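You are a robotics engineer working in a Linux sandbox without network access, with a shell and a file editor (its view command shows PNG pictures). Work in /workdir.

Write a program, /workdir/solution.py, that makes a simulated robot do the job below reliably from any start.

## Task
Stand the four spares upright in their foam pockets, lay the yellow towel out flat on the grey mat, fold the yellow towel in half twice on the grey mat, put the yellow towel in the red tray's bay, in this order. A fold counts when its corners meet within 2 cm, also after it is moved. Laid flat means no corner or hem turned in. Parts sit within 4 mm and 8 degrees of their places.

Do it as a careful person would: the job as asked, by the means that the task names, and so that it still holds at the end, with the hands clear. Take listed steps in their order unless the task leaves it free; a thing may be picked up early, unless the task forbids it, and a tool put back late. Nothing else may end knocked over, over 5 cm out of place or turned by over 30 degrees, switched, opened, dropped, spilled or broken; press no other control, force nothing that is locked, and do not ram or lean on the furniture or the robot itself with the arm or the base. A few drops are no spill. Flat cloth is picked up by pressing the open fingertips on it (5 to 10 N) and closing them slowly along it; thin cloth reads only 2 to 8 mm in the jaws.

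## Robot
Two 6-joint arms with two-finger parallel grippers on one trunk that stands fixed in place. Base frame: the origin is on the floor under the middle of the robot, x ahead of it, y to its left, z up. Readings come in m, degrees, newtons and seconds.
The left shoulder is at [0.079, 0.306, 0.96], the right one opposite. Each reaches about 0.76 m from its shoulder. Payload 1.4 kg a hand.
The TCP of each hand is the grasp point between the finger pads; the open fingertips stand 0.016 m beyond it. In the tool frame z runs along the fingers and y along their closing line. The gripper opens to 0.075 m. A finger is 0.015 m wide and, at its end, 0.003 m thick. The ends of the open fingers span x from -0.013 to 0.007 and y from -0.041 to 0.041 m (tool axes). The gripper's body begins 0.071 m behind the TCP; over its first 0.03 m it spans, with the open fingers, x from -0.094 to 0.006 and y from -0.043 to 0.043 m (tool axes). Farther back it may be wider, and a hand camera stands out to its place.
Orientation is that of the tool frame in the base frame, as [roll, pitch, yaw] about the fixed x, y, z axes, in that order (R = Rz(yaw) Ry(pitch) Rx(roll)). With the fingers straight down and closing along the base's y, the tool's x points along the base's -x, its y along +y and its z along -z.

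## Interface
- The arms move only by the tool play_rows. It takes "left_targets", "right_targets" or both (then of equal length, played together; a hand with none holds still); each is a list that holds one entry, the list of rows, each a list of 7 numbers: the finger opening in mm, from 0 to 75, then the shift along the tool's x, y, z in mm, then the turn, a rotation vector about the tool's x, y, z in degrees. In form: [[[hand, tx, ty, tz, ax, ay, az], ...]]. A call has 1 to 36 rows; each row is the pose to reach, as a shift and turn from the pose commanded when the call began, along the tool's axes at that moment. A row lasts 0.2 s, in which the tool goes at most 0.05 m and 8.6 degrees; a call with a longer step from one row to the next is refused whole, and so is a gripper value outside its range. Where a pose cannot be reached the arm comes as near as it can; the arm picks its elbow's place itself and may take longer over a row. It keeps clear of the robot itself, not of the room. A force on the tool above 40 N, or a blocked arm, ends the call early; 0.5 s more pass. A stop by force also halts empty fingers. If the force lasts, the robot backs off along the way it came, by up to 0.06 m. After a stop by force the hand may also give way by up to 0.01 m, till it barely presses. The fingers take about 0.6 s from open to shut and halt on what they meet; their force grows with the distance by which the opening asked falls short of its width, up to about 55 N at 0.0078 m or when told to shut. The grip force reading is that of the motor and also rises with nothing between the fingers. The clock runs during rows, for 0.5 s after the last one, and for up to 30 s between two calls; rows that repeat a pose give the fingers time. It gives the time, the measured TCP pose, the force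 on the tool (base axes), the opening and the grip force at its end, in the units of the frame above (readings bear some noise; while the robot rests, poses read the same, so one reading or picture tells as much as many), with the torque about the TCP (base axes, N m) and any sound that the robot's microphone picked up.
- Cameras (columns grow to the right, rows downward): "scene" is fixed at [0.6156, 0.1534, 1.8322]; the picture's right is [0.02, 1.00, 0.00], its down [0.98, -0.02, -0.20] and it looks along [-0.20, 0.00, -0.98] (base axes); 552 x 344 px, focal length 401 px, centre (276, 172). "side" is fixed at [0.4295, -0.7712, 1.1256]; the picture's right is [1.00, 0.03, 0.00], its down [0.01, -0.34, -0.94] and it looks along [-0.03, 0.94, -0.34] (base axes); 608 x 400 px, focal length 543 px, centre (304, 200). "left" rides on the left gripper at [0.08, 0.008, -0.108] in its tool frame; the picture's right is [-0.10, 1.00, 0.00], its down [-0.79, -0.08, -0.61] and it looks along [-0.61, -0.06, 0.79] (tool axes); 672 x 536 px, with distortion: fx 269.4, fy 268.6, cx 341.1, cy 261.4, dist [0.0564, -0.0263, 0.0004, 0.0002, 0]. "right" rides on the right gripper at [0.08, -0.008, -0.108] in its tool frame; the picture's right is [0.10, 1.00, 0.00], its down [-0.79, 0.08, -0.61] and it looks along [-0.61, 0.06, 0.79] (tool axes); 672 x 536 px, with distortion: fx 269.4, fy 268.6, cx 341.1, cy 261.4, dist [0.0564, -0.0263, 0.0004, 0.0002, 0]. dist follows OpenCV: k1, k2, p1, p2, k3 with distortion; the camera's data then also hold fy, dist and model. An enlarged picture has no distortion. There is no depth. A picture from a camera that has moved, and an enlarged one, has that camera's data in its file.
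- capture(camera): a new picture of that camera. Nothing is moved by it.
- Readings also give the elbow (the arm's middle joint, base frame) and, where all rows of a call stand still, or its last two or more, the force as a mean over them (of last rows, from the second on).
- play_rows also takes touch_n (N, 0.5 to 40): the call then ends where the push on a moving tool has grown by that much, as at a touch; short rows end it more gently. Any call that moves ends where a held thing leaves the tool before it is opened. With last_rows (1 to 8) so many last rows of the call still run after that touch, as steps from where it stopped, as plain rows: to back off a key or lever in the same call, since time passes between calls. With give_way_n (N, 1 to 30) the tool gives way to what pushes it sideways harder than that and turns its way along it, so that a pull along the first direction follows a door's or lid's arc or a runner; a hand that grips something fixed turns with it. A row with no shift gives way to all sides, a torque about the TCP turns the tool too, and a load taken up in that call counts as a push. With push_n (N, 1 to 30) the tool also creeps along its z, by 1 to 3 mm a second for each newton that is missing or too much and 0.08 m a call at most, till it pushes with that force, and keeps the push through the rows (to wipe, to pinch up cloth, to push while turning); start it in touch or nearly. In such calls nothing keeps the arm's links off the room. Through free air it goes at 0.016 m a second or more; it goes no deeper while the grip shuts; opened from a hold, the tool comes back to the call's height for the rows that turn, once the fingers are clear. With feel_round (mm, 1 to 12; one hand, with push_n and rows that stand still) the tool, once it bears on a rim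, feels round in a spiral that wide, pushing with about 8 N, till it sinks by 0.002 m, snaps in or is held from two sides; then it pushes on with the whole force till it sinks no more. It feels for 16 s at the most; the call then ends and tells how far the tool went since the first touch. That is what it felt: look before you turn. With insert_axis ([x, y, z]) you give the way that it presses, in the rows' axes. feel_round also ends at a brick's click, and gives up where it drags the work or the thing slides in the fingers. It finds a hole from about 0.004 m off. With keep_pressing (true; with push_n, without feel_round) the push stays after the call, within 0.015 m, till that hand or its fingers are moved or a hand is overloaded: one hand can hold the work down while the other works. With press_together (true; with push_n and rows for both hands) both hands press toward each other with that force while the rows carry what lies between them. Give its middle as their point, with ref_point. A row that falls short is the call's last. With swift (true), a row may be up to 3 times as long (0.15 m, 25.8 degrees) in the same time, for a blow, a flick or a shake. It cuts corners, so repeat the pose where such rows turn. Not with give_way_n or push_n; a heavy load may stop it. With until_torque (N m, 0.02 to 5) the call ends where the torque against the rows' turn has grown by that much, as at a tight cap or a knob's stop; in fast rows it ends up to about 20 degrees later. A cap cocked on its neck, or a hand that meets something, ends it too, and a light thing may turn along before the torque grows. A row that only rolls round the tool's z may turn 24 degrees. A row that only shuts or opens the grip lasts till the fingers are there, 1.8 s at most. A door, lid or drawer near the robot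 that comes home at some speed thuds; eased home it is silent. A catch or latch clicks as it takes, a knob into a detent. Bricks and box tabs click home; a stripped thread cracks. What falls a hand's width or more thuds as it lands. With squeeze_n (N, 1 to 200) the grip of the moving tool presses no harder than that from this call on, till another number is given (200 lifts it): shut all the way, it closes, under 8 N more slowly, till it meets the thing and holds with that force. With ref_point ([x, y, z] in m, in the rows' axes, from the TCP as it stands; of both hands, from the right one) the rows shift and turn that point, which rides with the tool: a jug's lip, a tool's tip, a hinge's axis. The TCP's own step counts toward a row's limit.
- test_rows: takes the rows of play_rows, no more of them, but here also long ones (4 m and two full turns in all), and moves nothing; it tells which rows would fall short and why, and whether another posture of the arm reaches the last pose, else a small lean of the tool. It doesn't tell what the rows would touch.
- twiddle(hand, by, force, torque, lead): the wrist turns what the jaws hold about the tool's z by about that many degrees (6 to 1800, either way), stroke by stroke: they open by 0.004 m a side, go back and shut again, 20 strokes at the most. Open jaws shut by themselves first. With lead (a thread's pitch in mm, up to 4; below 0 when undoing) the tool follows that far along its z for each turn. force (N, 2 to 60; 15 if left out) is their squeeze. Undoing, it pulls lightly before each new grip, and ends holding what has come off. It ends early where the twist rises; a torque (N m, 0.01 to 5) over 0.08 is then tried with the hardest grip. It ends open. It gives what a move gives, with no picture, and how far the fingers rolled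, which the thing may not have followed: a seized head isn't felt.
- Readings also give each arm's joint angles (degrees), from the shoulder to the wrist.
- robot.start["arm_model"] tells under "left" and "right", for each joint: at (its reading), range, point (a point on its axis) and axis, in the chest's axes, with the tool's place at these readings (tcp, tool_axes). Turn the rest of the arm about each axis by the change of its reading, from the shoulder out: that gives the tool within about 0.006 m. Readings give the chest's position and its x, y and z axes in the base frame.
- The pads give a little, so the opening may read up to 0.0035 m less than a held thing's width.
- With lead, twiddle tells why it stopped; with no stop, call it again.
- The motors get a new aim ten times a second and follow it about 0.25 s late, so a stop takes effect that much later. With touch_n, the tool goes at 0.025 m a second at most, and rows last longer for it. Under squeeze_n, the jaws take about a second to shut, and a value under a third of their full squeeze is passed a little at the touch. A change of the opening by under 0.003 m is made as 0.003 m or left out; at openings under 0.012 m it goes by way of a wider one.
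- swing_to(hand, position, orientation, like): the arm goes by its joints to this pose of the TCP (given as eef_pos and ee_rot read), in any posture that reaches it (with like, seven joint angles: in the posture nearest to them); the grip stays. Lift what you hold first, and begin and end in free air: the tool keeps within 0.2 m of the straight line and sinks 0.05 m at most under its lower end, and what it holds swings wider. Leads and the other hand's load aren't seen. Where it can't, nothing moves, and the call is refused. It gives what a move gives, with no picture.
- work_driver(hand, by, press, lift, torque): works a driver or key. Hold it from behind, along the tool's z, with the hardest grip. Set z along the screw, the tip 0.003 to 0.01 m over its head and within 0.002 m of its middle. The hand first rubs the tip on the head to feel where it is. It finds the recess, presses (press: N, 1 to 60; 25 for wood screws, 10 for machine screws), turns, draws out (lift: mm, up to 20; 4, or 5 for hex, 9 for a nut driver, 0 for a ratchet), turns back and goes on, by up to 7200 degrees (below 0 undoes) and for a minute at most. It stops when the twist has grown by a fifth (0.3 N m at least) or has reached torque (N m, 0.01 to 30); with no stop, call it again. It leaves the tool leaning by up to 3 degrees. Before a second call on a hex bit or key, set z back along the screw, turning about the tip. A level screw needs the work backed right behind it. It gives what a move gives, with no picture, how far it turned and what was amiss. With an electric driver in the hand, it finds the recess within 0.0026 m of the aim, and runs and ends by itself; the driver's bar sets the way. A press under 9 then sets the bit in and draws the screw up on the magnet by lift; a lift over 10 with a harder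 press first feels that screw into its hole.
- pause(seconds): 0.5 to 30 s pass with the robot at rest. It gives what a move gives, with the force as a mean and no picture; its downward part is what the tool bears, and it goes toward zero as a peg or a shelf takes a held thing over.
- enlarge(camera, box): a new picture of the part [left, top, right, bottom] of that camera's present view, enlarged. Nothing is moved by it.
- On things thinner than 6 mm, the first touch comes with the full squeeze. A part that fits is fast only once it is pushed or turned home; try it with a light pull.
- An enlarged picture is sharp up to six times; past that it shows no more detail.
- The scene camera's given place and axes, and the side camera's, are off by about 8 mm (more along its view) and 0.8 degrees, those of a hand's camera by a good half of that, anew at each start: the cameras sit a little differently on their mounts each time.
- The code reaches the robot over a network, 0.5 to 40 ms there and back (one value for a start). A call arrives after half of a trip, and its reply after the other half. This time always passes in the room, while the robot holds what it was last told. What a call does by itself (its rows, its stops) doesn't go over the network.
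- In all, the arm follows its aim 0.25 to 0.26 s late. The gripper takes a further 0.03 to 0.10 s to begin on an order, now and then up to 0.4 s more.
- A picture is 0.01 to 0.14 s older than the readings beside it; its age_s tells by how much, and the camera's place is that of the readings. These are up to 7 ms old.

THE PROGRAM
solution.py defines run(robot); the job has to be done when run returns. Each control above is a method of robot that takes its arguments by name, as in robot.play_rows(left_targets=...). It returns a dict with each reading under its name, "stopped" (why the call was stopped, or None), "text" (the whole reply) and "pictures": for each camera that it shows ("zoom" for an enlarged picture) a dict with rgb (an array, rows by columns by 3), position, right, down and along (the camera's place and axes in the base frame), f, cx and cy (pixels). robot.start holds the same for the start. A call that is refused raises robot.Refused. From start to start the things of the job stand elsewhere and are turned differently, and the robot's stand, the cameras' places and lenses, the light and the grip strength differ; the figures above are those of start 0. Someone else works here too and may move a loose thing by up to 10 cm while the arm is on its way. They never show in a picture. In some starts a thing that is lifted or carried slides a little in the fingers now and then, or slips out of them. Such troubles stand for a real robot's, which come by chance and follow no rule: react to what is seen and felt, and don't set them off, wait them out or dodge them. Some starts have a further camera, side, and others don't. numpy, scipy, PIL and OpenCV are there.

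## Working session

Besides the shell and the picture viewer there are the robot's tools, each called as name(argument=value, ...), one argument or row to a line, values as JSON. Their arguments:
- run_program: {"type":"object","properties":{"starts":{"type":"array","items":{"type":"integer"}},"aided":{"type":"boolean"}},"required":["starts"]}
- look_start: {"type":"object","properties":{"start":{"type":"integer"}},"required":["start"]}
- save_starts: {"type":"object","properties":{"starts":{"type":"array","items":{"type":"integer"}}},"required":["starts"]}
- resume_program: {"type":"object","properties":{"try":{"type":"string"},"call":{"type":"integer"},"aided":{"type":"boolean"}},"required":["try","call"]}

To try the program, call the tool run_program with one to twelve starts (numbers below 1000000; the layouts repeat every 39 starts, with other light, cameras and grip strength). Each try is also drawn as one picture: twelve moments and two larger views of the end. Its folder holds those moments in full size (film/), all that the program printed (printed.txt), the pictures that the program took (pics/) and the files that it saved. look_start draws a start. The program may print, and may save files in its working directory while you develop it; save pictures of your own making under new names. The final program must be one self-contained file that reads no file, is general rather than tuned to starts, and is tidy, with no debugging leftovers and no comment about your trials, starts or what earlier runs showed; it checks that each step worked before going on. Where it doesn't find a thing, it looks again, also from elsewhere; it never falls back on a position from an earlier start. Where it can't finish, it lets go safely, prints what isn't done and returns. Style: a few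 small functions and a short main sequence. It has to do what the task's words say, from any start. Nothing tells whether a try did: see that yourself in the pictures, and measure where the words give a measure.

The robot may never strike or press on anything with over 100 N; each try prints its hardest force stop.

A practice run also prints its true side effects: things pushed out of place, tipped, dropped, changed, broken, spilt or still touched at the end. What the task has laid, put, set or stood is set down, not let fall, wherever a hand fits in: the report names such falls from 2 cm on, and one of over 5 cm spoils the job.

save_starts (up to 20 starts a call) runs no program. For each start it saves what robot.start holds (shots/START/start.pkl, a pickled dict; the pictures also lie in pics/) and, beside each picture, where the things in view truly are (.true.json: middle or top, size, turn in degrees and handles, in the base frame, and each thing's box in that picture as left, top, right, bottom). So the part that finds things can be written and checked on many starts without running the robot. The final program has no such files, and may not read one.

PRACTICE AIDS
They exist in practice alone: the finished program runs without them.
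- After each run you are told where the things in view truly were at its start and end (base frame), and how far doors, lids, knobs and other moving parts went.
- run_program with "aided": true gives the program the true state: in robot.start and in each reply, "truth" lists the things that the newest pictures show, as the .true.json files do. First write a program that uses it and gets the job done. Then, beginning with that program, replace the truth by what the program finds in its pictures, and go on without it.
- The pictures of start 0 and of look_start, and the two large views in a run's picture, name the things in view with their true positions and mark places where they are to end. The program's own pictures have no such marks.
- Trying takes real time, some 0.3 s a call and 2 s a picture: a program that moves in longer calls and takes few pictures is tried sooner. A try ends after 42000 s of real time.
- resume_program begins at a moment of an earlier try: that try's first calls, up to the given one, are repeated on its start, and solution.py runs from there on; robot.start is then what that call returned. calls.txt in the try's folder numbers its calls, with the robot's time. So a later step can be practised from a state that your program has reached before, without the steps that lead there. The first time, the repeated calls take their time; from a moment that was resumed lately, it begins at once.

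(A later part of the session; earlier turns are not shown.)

```bash
cd /workdir && grep -h TRIAL runs/017_start*/log.txt | cut -c1-200 | sort -k2,2 -s | head -150
```

```text
TRIAL box ok true 0.741 0 back 0.003 dip 0.003 over 0.004 lean 0.14 sq 20 dirtool 152 dirout 5 n 4 dz 2.7 off [ 1.8 -0.6 -2.3] tilt 0.8 yaw 0.7 slip 0.8
TRIAL box ok true 0.741 0 back 0.005 dip 0.005 over 0.009 lean 0.14 sq 20 dirtool -152 dirout -52 n 4 dz 2.5 off [ 0.8  0.6 -1.8] tilt 0.8 yaw -1.3 slip 0.5
TRIAL box ok true 0.741 0 back 0.005 dip 0.005 over 0.009 lean 0.14 sq 20 dirtool 152 dirout 5 n 4 dz 2.7 off [ 1.6 -0.2 -2.2] tilt 0.9 yaw 0.4 slip 1.0
TRIAL box ok true 0.741 0 back 0.003 dip 0.003 over 0.004 lean 0.14 sq 20 dirtool 29 dirout 128 n 4 dz 2.0 off [ 1.6 -0.8 -2.2] tilt 1.1 yaw 0.6 slip 0.7
TRIAL box ok true 0.755 1 back 0.003 dip 0.005 over 0.009 lean 0.14 sq 200 dirtool -63 dirout -42 n 4 dz 7.6 off [ 3.9 -0.1  4. ] tilt 3.2 yaw 1.0 slip 3.8
TRIAL box ok true 0.755 3 back 0.003 dip 0.005 over 0.009 lean 0.14 sq 200 dirtool 62 dirout -165 n 4 dz 9.7 off [-1.1 -1.7  4.2] tilt 3.7 yaw 0.3 slip 4.4
TRIAL box ok true 0.754 2 back 0.003 dip 0.003 over 0.004 lean 0.14 sq 200 dirtool 61 dirout -166 n 4 dz 6.2 off [-1.4  2.   1.8] tilt 1.7 yaw 0.1 slip 1.7
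TRIAL box ok true 0.754 2 back 0.003 dip 0.005 over 0.004 lean 0.14 sq 200 dirtool 61 dirout -166 n 4 dz 6.2 off [0.2 1.3 2.1] tilt 0.6 yaw 1.8 slip 0.5
TRIAL box BAD true 0.765 90 back 0.003 dip 0.005 over 0.009 lean 0.14 sq 200 dirtool 72 dirout 13 n 4 dz 6.9 off [ 4.1 10.5 13.3] tilt 16.9 yaw -1.3 slip 16.1
TRIAL box ok true 0.75 69 back 0.005 dip 0.005 over 0.004 lean 0.22 sq 200 dirtool 64 dirout 15 n 4 dz -2.9 off [-0.9 -2.1 -8.3] tilt 2.1 yaw -1.1 slip 1.3
TRIAL box BAD true 0.753 68 back 0.003 dip 0.003 over 0.004 lean 0.22 sq 200 dirtool 63 dirout -168 n 2 dz -2.5 off [ 2.3  4.7 -5.5] tilt 1.8 yaw -1.2 slip 0.6
TRIAL box BAD true 0.753 69 back 0.005 dip 0.005 over 0.009 lean 0.22 sq 200 dirtool 63 dirout -168 n 2 dz -2.5 off [ 3.2  5.3 -5.4] tilt 2.2 yaw -1.2 slip 0.9
TRIAL box BAD true 0.755 71 back 0.005 dip 0.003 over 0.004 lean 0.22 sq 200 dirtool 64 dirout -168 n 2 dz -1.5 off [ 1.1  4.2 -4. ] tilt 2.5 yaw -1.1 slip 1.1
TRIAL box BAD true 0.766 90 back 0.003 dip 0.005 over 0.004 lean 0.22 sq 200 dirtool -71 dirout 138 n 4 dz 7.6 off [ 4.8 -1.2  4. ] tilt 1.7 yaw -0.9 slip 0.1
TRIAL box ok true 0.755 1 back 0.005 dip 0.003 over 0.009 lean 0.14 sq 200 dirtool 118 dirout 139 n 4 dz 8.3 off [-0.3  1.   4.7] tilt 0.2 yaw -0.4 slip 0.3
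TRIAL box ok true 0.755 1 back 0.003 dip 0.005 over 0.004 lean 0.22 sq 200 dirtool -62 dirout -40 n 4 dz 9.0 off [0.7 0.2 4.7] tilt 0.7 yaw 0.6 slip 0.2
TRIAL box ok true 0.755 1 back 0.005 dip 0.005 over 0.004 lean 0.22 sq 200 dirtool 61 dirout -164 n 4 dz 8.3 off [-2.6  1.4  4.2] tilt 0.1 yaw 1.5 slip 0.5
TRIAL box ok true 0.755 0 back 0.005 dip 0.005 over 0.009 lean 0.14 sq 200 dirtool 60 dirout -163 n 4 dz 8.4 off [-2.5 -2.   3.9] tilt 0.6 yaw 1.8 slip 0.7
TRIAL box ok true 0.745 0 back 0.005 dip 0.005 over 0.004 lean 0.22 sq 20 dirtool 28 dirout 135 n 4 dz 6.2 off [2.4 0.2 1.5] tilt 0.6 yaw -0.6 slip 0.3
TRIAL box ok true 0.744 0 back 0.005 dip 0.005 over 0.004 lean 0.22 sq 20 dirtool 152 dirout 12 n 4 dz 5.3 off [ 0.8 -0.6  1.6] tilt 0.3 yaw -0.6 slip 0.4
TRIAL box ok true 0.745 0 back 0.005 dip 0.005 over 0.004 lean 0.14 sq 20 dirtool -153 dirout -44 n 4 dz 6.3 off [1.8 0.8 1.7] tilt 0.7 yaw 0.9 slip 0.5
TRIAL box ok true 0.744 0 back 0.005 dip 0.003 over 0.004 lean 0.22 sq 20 dirtool 152 dirout 12 n 4 dz 5.5 off [0.9 0.3 1.5] tilt 0.3 yaw -0.5 slip 0.2
TRIAL box BAD true 0.742 1 back 0.005 dip 0.005 over 0.004 lean 0.22 sq 20 dirtool 61 dirout -167 n 4 dz 3.3 off [ 1.2  4.1 -0.6] tilt 13.5 yaw 0.6 slip 13.3
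TRIAL box ok true 0.741 0 back 0.003 dip 0.005 over 0.009 lean 0.22 sq 20 dirtool -118 dirout 13 n 4 dz 1.7 off [-0.9  1.3 -2.1] tilt 1.1 yaw -0.5 slip 1.3
TRIAL box BAD true 0.754 3 back 0.003 dip 0.003 over 0.009 lean 0.22 sq 20 dirtool 61 dirout -166 n 4 dz 15.7 off [-4.5 -3.8 11.9] tilt 2.1 yaw 1.1 slip 0.4
TRIAL box BAD true 0.741 0 back 0.005 dip 0.005 over 0.004 lean 0.22 sq 20 dirtool 61 dirout -167 n 4 dz 2.2 off [ 1.1  4.  -1.4] tilt 16.4 yaw 0.9 slip 16.2
TRIAL box ok true 0.741 0 back 0.003 dip 0.005 over 0.004 lean 0.14 sq 20 dirtool -118 dirout 13 n 4 dz 1.2 off [-0.4  1.2 -2. ] tilt 1.4 yaw -0.7 slip 1.3
TRIAL box BAD true 0.741 0 back 0.003 dip 0.005 over 0.009 lean 0.14 sq 20 dirtool 118 dirout 137 n 4 dz 1.4 off [ 1.4  2.9 -1.1] tilt 18.6 yaw -0.5 slip 18.0
TRIAL box BAD true 0.751 9 back 0.003 dip 0.005 over 0.009 lean 0.14 sq 20 dirtool 118 dirout 137 n 4 dz 9.8 off [-1.3  1.1 10.4] tilt 8.3 yaw -1.3 slip 8.1
TRIAL box ok true 0.742 0 back 0.003 dip 0.005 over 0.004 lean 0.22 sq 20 dirtool -118 dirout 15 n 4 dz 2.1 off [ 0.9  1.  -1.8] tilt 2.1 yaw -0.9 slip 1.7
TRIAL box ok true 0.742 0 back 0.003 dip 0.005 over 0.004 lean 0.22 sq 20 dirtool 62 dirout -165 n 4 dz 3.1 off [ 0.8  2.4 -1.9] tilt 2.0 yaw 0.3 slip 1.8
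TRIAL capacitor ok true 0.741 0 back 0.003 dip 0.005 over 0.009 lean 0.22 sq 30 dirtool -158 dirout -29 n 8 dz 3.5 off [ 1.  -1.1  0.9] tilt 3.4 yaw 15.9 slip 3.8
TRIAL capacitor BAD true 0.755 1 back 0.003 dip 0.003 over 0.009 lean 0.22 sq 30 dirtool -68 dirout -103 n 8 dz 13.5 off [-3.9 -4.8 14.3] tilt 1.0 yaw 1.0 slip 1.2
TRIAL capacitor BAD true 0.755 1 back 0.005 dip 0.005 over 0.004 lean 0.22 sq 30 dirtool 23 dirout 151 n 8 dz 18.9 off [ 2.6 -0.2 13.5] tilt 1.5 yaw 14.3 slip 1.8
TRIAL capacitor BAD true 0.741 1 back 0.003 dip 0.005 over 0.009 lean 0.22 sq 30 dirtool -23 dirout -164 n 8 dz 6.0 off [ 3.8  2.8 -3.3] tilt 3.3 yaw 15.6 slip 3.1
TRIAL capacitor ok true 0.741 0 back 0.005 dip 0.005 over 0.009 lean 0.14 sq 30 dirtool -158 dirout -29 n 8 dz 3.3 off [ 2.9 -1.2  0.6] tilt 3.7 yaw 15.4 slip 3.8
TRIAL capacitor ok true 0.741 1 back 0.003 dip 0.003 over 0.004 lean 0.22 sq 200 dirtool 94 dirout 86 n 8 dz 5.2 off [ 2.7  2.8 -3. ] tilt 1.6 yaw 88.1 slip 1.6
TRIAL capacitor BAD true 0.741 0 back 0.005 dip 0.005 over 0.009 lean 0.22 sq 200 dirtool -179 dirout -4 n 8 dz 3.5 off [ 3.4  2.5 -3.5] tilt 1.4 yaw 89.2 slip 1.7
TRIAL capacitor BAD true 0.741 0 back 0.003 dip 0.003 over 0.009 lean 0.14 sq 200 dirtool 137 dirout 41 n 8 dz 3.2 off [  0.    1.1 -10. ] tilt 12.1 yaw 77.9 slip 12.1
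TRIAL capacitor BAD true 0.755 3 back 0.003 dip 0.005 over 0.009 lean 0.14 sq 200 dirtool -89 dirout -93 n 8 dz 10.9 off [-0.3 -7.4 10. ] tilt 3.6 yaw 86.5 slip 3.6
TRIAL capacitor ok true 0.741 1 back 0.003 dip 0.005 over 0.004 lean 0.14 sq 200 dirtool -44 dirout -139 n 8 dz 1.8 off [0.5 1.1 0. ] tilt 1.4 yaw 88.5 slip 1.1
TRIAL capacitor BAD true 0.741 0 back 0.003 dip 0.005 over 0.009 lean 0.22 sq 30 dirtool 164 dirout 10 n 8 dz 2.9 off [ 1.4  0.8 -8.8] tilt 11.2 yaw 58.5 slip 11.2
TRIAL capacitor BAD true 0.741 3 back 0.005 dip 0.005 over 0.004 lean 0.14 sq 30 dirtool -62 dirout -125 n 8 dz 3.3 off [ 2.6  0.9 -8.9] tilt 12.4 yaw 56.9 slip 13.4
TRIAL capacitor BAD true 0.754 1 back 0.003 dip 0.003 over 0.009 lean 0.22 sq 30 dirtool 164 dirout 10 n 8 dz 15.3 off [ 1.2  0.1 13.7] tilt 1.0 yaw 61.0 slip 1.2
TRIAL capacitor BAD true 0.755 1 back 0.005 dip 0.003 over 0.004 lean 0.14 sq 30 dirtool -18 dirout -170 n 8 dz 17.4 off [ 1.8 -0.1 13.5] tilt 0.3 yaw 59.8 slip 0.2
TRIAL capacitor ok true 0.741 0 back 0.005 dip 0.003 over 0.009 lean 0.22 sq 30 dirtool 162 dirout 25 n 8 dz 2.3 off [ 2.1  0.7 -5.5] tilt 3.8 yaw 75.2 slip 3.4
TRIAL capacitor ok true 0.741 0 back 0.005 dip 0.005 over 0.009 lean 0.22 sq 30 dirtool 89 dirout 85 n 8 dz 2.6 off [ 2.7  1.9 -3.7] tilt 1.4 yaw -0.3 slip 1.0
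TRIAL capacitor ok true 0.741 0 back 0.005 dip 0.005 over 0.009 lean 0.22 sq 30 dirtool 134 dirout 40 n 8 dz 1.9 off [ 1.7  2.1 -2.3] tilt 2.0 yaw 0.4 slip 2.0
TRIAL capacitor BAD true 0.755 1 back 0.003 dip 0.003 over 0.009 lean 0.22 sq 30 dirtool -135 dirout -49 n 8 dz 16.3 off [-2.2 -4.5 12.8] tilt 0.7 yaw 0.7 slip 0.3
TRIAL capacitor BAD true 0.754 1 back 0.005 dip 0.003 over 0.004 lean 0.22 sq 30 dirtool -135 dirout -50 n 8 dz 16.2 off [-1.5  2.6 11.7] tilt 1.0 yaw 0.1 slip 0.0
TRIAL capacitor BAD true 0.755 0 back 0.003 dip 0.003 over 0.004 lean 0.22 sq 30 dirtool 1 dirout 175 n 8 dz 17.9 off [ 3.8 -0.8 11.9] tilt 0.5 yaw -0.4 slip 0.7
TRIAL capacitor BAD true 0.741 1 back 0.005 dip 0.005 over 0.004 lean 0.22 sq 30 dirtool 2 dirout 175 n 8 dz 4.6 off [ 3.7  1.8 -2.3] tilt 1.5 yaw -0.9 slip 1.4
TRIAL capacitor BAD true 0.741 0 back 0.003 dip 0.005 over 0.004 lean 0.14 sq 30 dirtool 81 dirout 100 n 8 dz 3.6 off [ 4.5  1.1 -3.6] tilt 2.3 yaw -15.6 slip 2.3
TRIAL capacitor BAD true 0.755 1 back 0.003 dip 0.003 over 0.004 lean 0.22 sq 30 dirtool -55 dirout -125 n 8 dz 16.0 off [ 1.1  2.1 13.4] tilt 0.9 yaw -14.8 slip 0.2
TRIAL capacitor BAD true 0.741 0 back 0.005 dip 0.003 over 0.004 lean 0.14 sq 30 dirtool 36 dirout 146 n 8 dz 3.5 off [ 4.7  1.2 -4. ] tilt 2.0 yaw -15.6 slip 1.7
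TRIAL capacitor BAD true 0.755 1 back 0.005 dip 0.003 over 0.004 lean 0.22 sq 30 dirtool 37 dirout 146 n 8 dz 16.5 off [ 2.5 -1.1 14. ] tilt 1.0 yaw -16.4 slip 0.2
TRIAL capacitor BAD true 0.755 1 back 0.005 dip 0.003 over 0.009 lean 0.14 sq 30 dirtool 125 dirout 55 n 8 dz 14.2 off [ 0.4  4.5 12.7] tilt 0.7 yaw -15.0 slip 0.3
TRIAL capacitor ok true 0.741 0 back 0.005 dip 0.005 over 0.009 lean 0.22 sq 30 dirtool -54 dirout -124 n 8 dz 3.3 off [ 3.3  1.9 -2.5] tilt 2.5 yaw -14.2 slip 2.2
TRIAL jar ok true 0.741 0 back 0.005 dip 0.003 over 0.009 lean 0.14 sq 30 dirtool 65 dirout 118 n 8 dz 3.5 off [ 1.9  0.6 -0.8] tilt 0.6 yaw -29.7 slip 0.1
TRIAL jar ok true 0.741 1 back 0.003 dip 0.003 over 0.009 lean 0.14 sq 30 dirtool 154 dirout 28 n 8 dz 3.9 off [ 0.3  0.5 -0.6] tilt 0.3 yaw -29.4 slip 0.7
TRIAL jar BAD true 0.749 9 back 0.003 dip 0.003 over 0.004 lean 0.22 sq 30 dirtool -162 dirout -17 n 8 dz 13.7 off [ 0.9  0.8 10.5] tilt 7.9 yaw -30.4 slip 7.6
TRIAL jar BAD true 0.754 1 back 0.005 dip 0.005 over 0.004 lean 0.22 sq 30 dirtool 20 dirout 163 n 8 dz 17.6 off [ 8.3  1.6 13.7] tilt 1.9 yaw -29.3 slip 0.2
TRIAL jar ok true 0.743 1 back 0.003 dip 0.005 over 0.009 lean 0.22 sq 30 dirtool -72 dirout -107 n 8 dz 5.8 off [ 0.3 -0.   2.2] tilt 0.3 yaw -30.7 slip 0.0
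TRIAL jar BAD true 0.755 0 back 0.005 dip 0.003 over 0.004 lean 0.22 sq 200 dirtool 59 dirout 125 n 8 dz 16.8 off [ 3.6 -0.8 13. ] tilt 0.8 yaw -29.1 slip 0.1
TRIAL jar ok true 0.742 1 back 0.005 dip 0.005 over 0.004 lean 0.22 sq 200 dirtool -122 dirout -56 n 8 dz 4.5 off [0.3 0.8 1.2] tilt 0.4 yaw -30.3 slip 0.4
TRIAL jar ok true 0.742 1 back 0.003 dip 0.005 over 0.009 lean 0.22 sq 200 dirtool -78 dirout -100 n 8 dz 4.4 off [0.9 0.  1.2] tilt 0.3 yaw -30.4 slip 0.4
TRIAL jar BAD true 0.754 2 back 0.005 dip 0.003 over 0.004 lean 0.22 sq 200 dirtool 148 dirout 34 n 8 dz 16.8 off [ 0.5 -0.9 12.6] tilt 1.0 yaw -29.1 slip 0.1
TRIAL jar ok true 0.743 1 back 0.005 dip 0.005 over 0.004 lean 0.22 sq 200 dirtool -78 dirout -101 n 8 dz 4.7 off [0.4 0.1 1.1] tilt 0.5 yaw -30.8 slip 0.6
TRIAL jar BAD true 0.755 0 back 0.005 dip 0.005 over 0.004 lean 0.22 sq 200 dirtool 4 dirout 173 n 8 dz 16.8 off [ 5.3  1.4 12.8] tilt 0.9 yaw 29.4 slip 0.4
TRIAL jar ok true 0.741 0 back 0.005 dip 0.005 over 0.009 lean 0.14 sq 200 dirtool 50 dirout 127 n 8 dz 2.1 off [ 2.5  0.3 -1.2] tilt 0.8 yaw 29.2 slip 0.3
TRIAL jar ok true 0.741 0 back 0.003 dip 0.003 over 0.009 lean 0.14 sq 200 dirtool -86 dirout -98 n 8 dz 2.1 off [ 0.6  1.2 -1. ] tilt 0.6 yaw 30.9 slip 0.4
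TRIAL jar ok true 0.741 1 back 0.005 dip 0.005 over 0.004 lean 0.22 sq 200 dirtool -86 dirout -98 n 8 dz 3.0 off [ 0.4  1.  -1.1] tilt 0.4 yaw 30.8 slip 0.3
TRIAL jar ok true 0.741 0 back 0.003 dip 0.005 over 0.009 lean 0.14 sq 30 dirtool -55 dirout -131 n 8 dz 3.4 off [ 2.   1.4 -1. ] tilt 0.9 yaw -28.8 slip 0.4
TRIAL jar ok true 0.741 0 back 0.005 dip 0.005 over 0.004 lean 0.14 sq 30 dirtool -10 dirout -176 n 8 dz 3.4 off [ 2.   1.3 -0.9] tilt 1.0 yaw -29.0 slip 0.5
TRIAL jar BAD true 0.754 1 back 0.003 dip 0.003 over 0.004 lean 0.22 sq 30 dirtool 81 dirout 94 n 8 dz 16.8 off [ 0.9 -0.2 12.7] tilt 0.4 yaw -30.3 slip 0.1
TRIAL jar ok true 0.741 0 back 0.005 dip 0.003 over 0.009 lean 0.14 sq 30 dirtool 81 dirout 94 n 8 dz 2.5 off [ 0.8  0.1 -1.1] tilt 0.6 yaw -30.9 slip 0.5
TRIAL jar ok true 0.741 0 back 0.005 dip 0.003 over 0.009 lean 0.22 sq 30 dirtool 72 dirout 109 n 8 dz 3.2 off [ 2.   0.3 -0.7] tilt 0.4 yaw -44.4 slip 0.3
TRIAL jar ok true 0.741 0 back 0.005 dip 0.005 over 0.004 lean 0.22 sq 30 dirtool 117 dirout 64 n 8 dz 3.2 off [ 0.6 -0.4 -0.8] tilt 0.5 yaw -44.4 slip 0.5
TRIAL jar ok true 0.741 0 back 0.003 dip 0.003 over 0.009 lean 0.14 sq 30 dirtool 73 dirout 109 n 8 dz 3.0 off [ 2.   0.6 -0.7] tilt 0.8 yaw -44.7 slip 0.4
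TRIAL jar ok true 0.741 1 back 0.003 dip 0.005 over 0.009 lean 0.14 sq 30 dirtool 28 dirout 154 n 8 dz 3.3 off [ 2.   0.2 -0.6] tilt 0.3 yaw -44.4 slip 0.4
TRIAL jar BAD true 0.753 3 back 0.003 dip 0.003 over 0.009 lean 0.14 sq 30 dirtool -140 dirout -41 n 8 dz 15.5 off [ 0.7 -2.4 14.4] tilt 2.0 yaw -29.7 slip 1.8
TRIAL jar ok true 0.744 1 back 0.005 dip 0.003 over 0.009 lean 0.22 sq 30 dirtool 85 dirout 93 n 8 dz 7.3 off [ 0.1 -0.2  3.4] tilt 0.4 yaw -30.8 slip 0.7
TRIAL jar ok true 0.744 1 back 0.003 dip 0.003 over 0.004 lean 0.14 sq 30 dirtool 85 dirout 94 n 8 dz 7.9 off [ 0.5 -1.4  3.9] tilt 0.4 yaw -30.5 slip 0.4
TRIAL jar ok true 0.744 1 back 0.003 dip 0.003 over 0.004 lean 0.14 sq 30 dirtool -7 dirout -176 n 8 dz 8.0 off [0.7 0.8 4. ] tilt 0.9 yaw -29.4 slip 0.6
TRIAL reel BAD true 0.755 0 back 0.003 dip 0.005 over 0.004 lean 0.14 sq 30 dirtool -29 dirout -144 n 8 dz 15.5 off [ 1.7  1.1 13.1] tilt 0.1 yaw -29.1 slip 0.7
TRIAL reel ok true 0.741 0 back 0.003 dip 0.005 over 0.009 lean 0.14 sq 30 dirtool -29 dirout -144 n 8 dz 2.2 off [ 1.8  2.1 -1.8] tilt 1.8 yaw -29.2 slip 0.9
TRIAL reel ok true 0.741 0 back 0.005 dip 0.005 over 0.009 lean 0.14 sq 30 dirtool 108 dirout 81 n 8 dz 2.0 off [-0.   1.7 -1.8] tilt 1.3 yaw -30.5 slip 1.0
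TRIAL reel ok true 0.741 1 back 0.003 dip 0.003 over 0.004 lean 0.14 sq 30 dirtool 153 dirout 36 n 8 dz 2.8 off [-0.2  1.3 -1.1] tilt 1.3 yaw -30.6 slip 1.7
TRIAL reel ok true 0.741 0 back 0.003 dip 0.003 over 0.004 lean 0.22 sq 200 dirtool 129 dirout 71 n 8 dz 2.7 off [ 1.2  0.7 -1.2] tilt 1.2 yaw 29.4 slip 0.9
TRIAL reel ok true 0.741 0 back 0.005 dip 0.003 over 0.009 lean 0.14 sq 200 dirtool -97 dirout -64 n 8 dz 2.3 off [ 0.3  0.6 -1.4] tilt 1.6 yaw 30.7 slip 1.2
TRIAL reel ok true 0.741 0 back 0.005 dip 0.005 over 0.004 lean 0.14 sq 200 dirtool 129 dirout 71 n 8 dz 2.4 off [ 0.9  0.1 -0.9] tilt 0.5 yaw 29.5 slip 0.4
TRIAL reel ok true 0.741 1 back 0.005 dip 0.005 over 0.009 lean 0.14 sq 200 dirtool 39 dirout 161 n 8 dz 1.7 off [ 1.7  1.3 -1.2] tilt 0.7 yaw 29.5 slip 0.7
TRIAL reel ok true 0.741 2 back 0.005 dip 0.005 over 0.004 lean 0.22 sq 200 dirtool -76 dirout -109 n 8 dz 2.1 off [ 0.6  0.7 -1.3] tilt 0.8 yaw -30.9 slip 0.6
TRIAL reel ok true 0.741 1 back 0.003 dip 0.003 over 0.004 lean 0.22 sq 200 dirtool 60 dirout 131 n 8 dz 1.4 off [ 2.   1.6 -1.8] tilt 1.8 yaw -14.2 slip 1.3
TRIAL reel ok true 0.741 1 back 0.003 dip 0.003 over 0.009 lean 0.22 sq 200 dirtool -121 dirout -49 n 8 dz 2.5 off [ 2.1  2.1 -1.9] tilt 1.8 yaw -15.7 slip 1.8
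TRIAL reel BAD true 0.754 1 back 0.005 dip 0.005 over 0.004 lean 0.22 sq 200 dirtool 60 dirout 131 n 8 dz 13.7 off [2.3 3.2 8.7] tilt 1.7 yaw -14.4 slip 0.9
TRIAL reel BAD true 0.754 2 back 0.005 dip 0.005 over 0.004 lean 0.22 sq 200 dirtool 150 dirout 41 n 8 dz 15.0 off [1.2 2.6 8.1] tilt 1.3 yaw -14.6 slip 1.2
TRIAL reel ok true 0.741 0 back 0.003 dip 0.005 over 0.009 lean 0.22 sq 200 dirtool -166 dirout -4 n 8 dz 0.2 off [ 0.5  1.2 -1.9] tilt 1.9 yaw -15.4 slip 2.0
TRIAL reel BAD true 0.754 1 back 0.003 dip 0.005 over 0.004 lean 0.22 sq 200 dirtool 94 dirout 120 n 8 dz 15.2 off [ 1.7  0.4 12.8] tilt 0.8 yaw -15.4 slip 0.3
TRIAL reel BAD true 0.754 2 back 0.003 dip 0.003 over 0.009 lean 0.22 sq 200 dirtool 3 dirout -150 n 8 dz 15.8 off [-0.2 -1.1 12. ] tilt 0.6 yaw -14.4 slip 0.5
TRIAL reel ok true 0.741 1 back 0.005 dip 0.003 over 0.004 lean 0.14 sq 200 dirtool -175 dirout 30 n 8 dz 3.5 off [-0.3 -0.1 -0.5] tilt 0.5 yaw -15.8 slip 0.2
TRIAL reel BAD true 0.754 1 back 0.003 dip 0.003 over 0.004 lean 0.22 sq 200 dirtool 94 dirout 120 n 8 dz 15.8 off [ 2.5 -0.2 12.7] tilt 1.1 yaw -15.4 slip 0.1
TRIAL reel ok true 0.741 1 back 0.005 dip 0.005 over 0.009 lean 0.22 sq 200 dirtool -41 dirout -105 n 8 dz 2.2 off [-0.3  1.7 -0.8] tilt 0.4 yaw -14.4 slip 0.3
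TRIAL reel BAD true 0.754 2 back 0.003 dip 0.003 over 0.009 lean 0.22 sq 200 dirtool -4 dirout -165 n 8 dz 15.6 off [-1.5 -1.7 12. ] tilt 0.5 yaw 89.5 slip 0.6
TRIAL reel ok true 0.741 1 back 0.003 dip 0.003 over 0.009 lean 0.22 sq 200 dirtool 177 dirout 15 n 8 dz 4.2 off [ 1.   0.3 -1. ] tilt 0.4 yaw 89.2 slip 1.0
TRIAL reel ok true 0.741 1 back 0.005 dip 0.003 over 0.004 lean 0.14 sq 200 dirtool 86 dirout 105 n 8 dz 3.3 off [ 0.1  0.1 -0.9] tilt 0.3 yaw 89.6 slip 0.2
TRIAL reel ok true 0.741 1 back 0.005 dip 0.005 over 0.004 lean 0.14 sq 200 dirtool 131 dirout 60 n 8 dz 3.2 off [ 0.1  0.1 -0.9] tilt 0.3 yaw 89.5 slip 0.6
TRIAL reel BAD true 0.754 2 back 0.003 dip 0.005 over 0.004 lean 0.22 sq 200 dirtool -11 dirout -150 n 8 dz 15.3 off [-1.8  0.2 12. ] tilt 0.3 yaw -59.3 slip 0.3
TRIAL reel ok true 0.741 1 back 0.005 dip 0.005 over 0.009 lean 0.22 sq 200 dirtool -10 dirout -150 n 8 dz 2.1 off [ 0.7  2.5 -1.1] tilt 0.5 yaw -59.7 slip 0.4
TRIAL reel ok true 0.741 1 back 0.003 dip 0.005 over 0.004 lean 0.14 sq 200 dirtool 170 dirout 30 n 8 dz 3.3 off [-0.   0.4 -0.9] tilt 0.5 yaw -60.6 slip 0.9
TRIAL reel ok true 0.741 1 back 0.005 dip 0.005 over 0.009 lean 0.14 sq 200 dirtool -101 dirout -60 n 8 dz 3.0 off [ 1.1  2.4 -1.2] tilt 0.9 yaw -59.5 slip 1.0
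TRIAL reel ok true 0.741 1 back 0.003 dip 0.005 over 0.004 lean 0.14 sq 30 dirtool 85 dirout 101 n 8 dz 3.8 off [ 0.3  0.  -1.1] tilt 0.4 yaw -44.6 slip 0.3
TRIAL reel BAD true 0.754 2 back 0.005 dip 0.003 over 0.009 lean 0.22 sq 30 dirtool -6 dirout -168 n 8 dz 15.8 off [-2.  -2.  11.3] tilt 0.6 yaw -45.7 slip 0.4
TRIAL reel ok true 0.741 1 back 0.003 dip 0.005 over 0.004 lean 0.22 sq 30 dirtool 85 dirout 101 n 8 dz 3.4 off [ 0.4  0.4 -1.1] tilt 0.3 yaw -44.4 slip 0.4
TRIAL reel ok true 0.741 0 back 0.003 dip 0.005 over 0.004 lean 0.22 sq 30 dirtool -96 dirout -78 n 8 dz 1.9 off [-0.2  0.2 -1.1] tilt 0.5 yaw -45.6 slip 0.1
TRIAL reel ok true 0.741 1 back 0.005 dip 0.005 over 0.004 lean 0.14 sq 30 dirtool 17 dirout 161 n 8 dz 1.9 off [ 2.8  1.4 -2.1] tilt 1.5 yaw -15.4 slip 1.0
TRIAL reel BAD true 0.755 0 back 0.003 dip 0.003 over 0.004 lean 0.22 sq 30 dirtool -29 dirout -154 n 8 dz 15.8 off [ 2.4  2.9 12.9] tilt 1.0 yaw -14.3 slip 0.3
TRIAL reel ok true 0.741 1 back 0.003 dip 0.003 over 0.009 lean 0.14 sq 30 dirtool 152 dirout 41 n 8 dz 3.0 off [ 0.4  0.7 -1.1] tilt 0.4 yaw -30.3 slip 0.7
TRIAL reel ok true 0.741 1 back 0.005 dip 0.005 over 0.009 lean 0.14 sq 30 dirtool 107 dirout 71 n 8 dz 3.0 off [ 0.2  0.8 -1.6] tilt 1.2 yaw -15.4 slip 1.0
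TRIAL reel ok true 0.741 0 back 0.003 dip 0.005 over 0.009 lean 0.22 sq 30 dirtool -135 dirout -21 n 8 dz 4.2 off [-0.6  1.1 -0.3] tilt 1.0 yaw -75.6 slip 1.5
TRIAL reel ok true 0.741 1 back 0.003 dip 0.005 over 0.004 lean 0.14 sq 30 dirtool -90 dirout -66 n 8 dz 2.4 off [-0.1  2.4 -1.1] tilt 1.7 yaw -75.7 slip 1.3
TRIAL reel ok true 0.741 1 back 0.005 dip 0.005 over 0.004 lean 0.14 sq 30 dirtool 91 dirout 83 n 8 dz 2.7 off [ 1.2 -0.2 -0.8] tilt 0.6 yaw -75.6 slip 0.5
TRIAL reel ok true 0.741 1 back 0.003 dip 0.005 over 0.004 lean 0.14 sq 30 dirtool -0 dirout -171 n 8 dz 2.3 off [ 1.1  2.6 -1.3] tilt 1.9 yaw -89.3 slip 1.6
TRIAL reel ok true 0.741 0 back 0.003 dip 0.005 over 0.004 lean 0.14 sq 30 dirtool 130 dirout 69 n 8 dz 2.9 off [ 0.9  1.9 -2.5] tilt 0.9 yaw 29.4 slip 0.8
TRIAL reel ok true 0.741 0 back 0.005 dip 0.005 over 0.009 lean 0.14 sq 30 dirtool -140 dirout -21 n 8 dz 1.7 off [ 0.2  1.3 -1.9] tilt 2.1 yaw 30.6 slip 2.6
TRIAL reel ok true 0.741 1 back 0.003 dip 0.003 over 0.004 lean 0.22 sq 30 dirtool -140 dirout -36 n 7 dz 2.2 off [ 0.4  1.2 -1.9] tilt 0.9 yaw 45.5 slip 0.9
TRIAL reel ok true 0.741 1 back 0.003 dip 0.005 over 0.004 lean 0.22 sq 30 dirtool -95 dirout -81 n 7 dz 1.9 off [ 0.2  1.6 -1.8] tilt 1.3 yaw 45.8 slip 1.3
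TRIAL reel ok true 0.741 1 back 0.005 dip 0.003 over 0.009 lean 0.22 sq 30 dirtool -71 dirout -96 n 8 dz 1.8 off [ 1.   3.4 -3.7] tilt 1.6 yaw -74.3 slip 1.4
TRIAL reel BAD true 0.754 2 back 0.005 dip 0.003 over 0.009 lean 0.14 sq 30 dirtool 20 dirout 174 n 8 dz 14.3 off [-3.  -0.2  8.8] tilt 0.4 yaw -76.0 slip 1.4
TRIAL reel BAD true 0.753 4 back 0.005 dip 0.005 over 0.009 lean 0.22 sq 30 dirtool 20 dirout 174 n 8 dz 13.3 off [0.7 2.6 8.8] tilt 1.7 yaw -75.4 slip 2.3
TRIAL reel BAD true 0.754 1 back 0.003 dip 0.003 over 0.009 lean 0.14 sq 30 dirtool 65 dirout 128 n 8 dz 14.7 off [-1.1  3.4 10. ] tilt 0.7 yaw -75.7 slip 0.6
TRIAL reel BAD true 0.751 6 back 0.003 dip 0.003 over 0.004 lean 0.14 sq 30 dirtool 20 dirout 174 n 8 dz 13.1 off [1.2 3.3 7.8] tilt 3.7 yaw -75.3 slip 4.1
TRIAL reel ok true 0.741 1 back 0.005 dip 0.005 over 0.009 lean 0.22 sq 30 dirtool 154 dirout 54 n 8 dz 3.0 off [ 0.9  3.3 -2.7] tilt 0.8 yaw -89.2 slip 0.5
```

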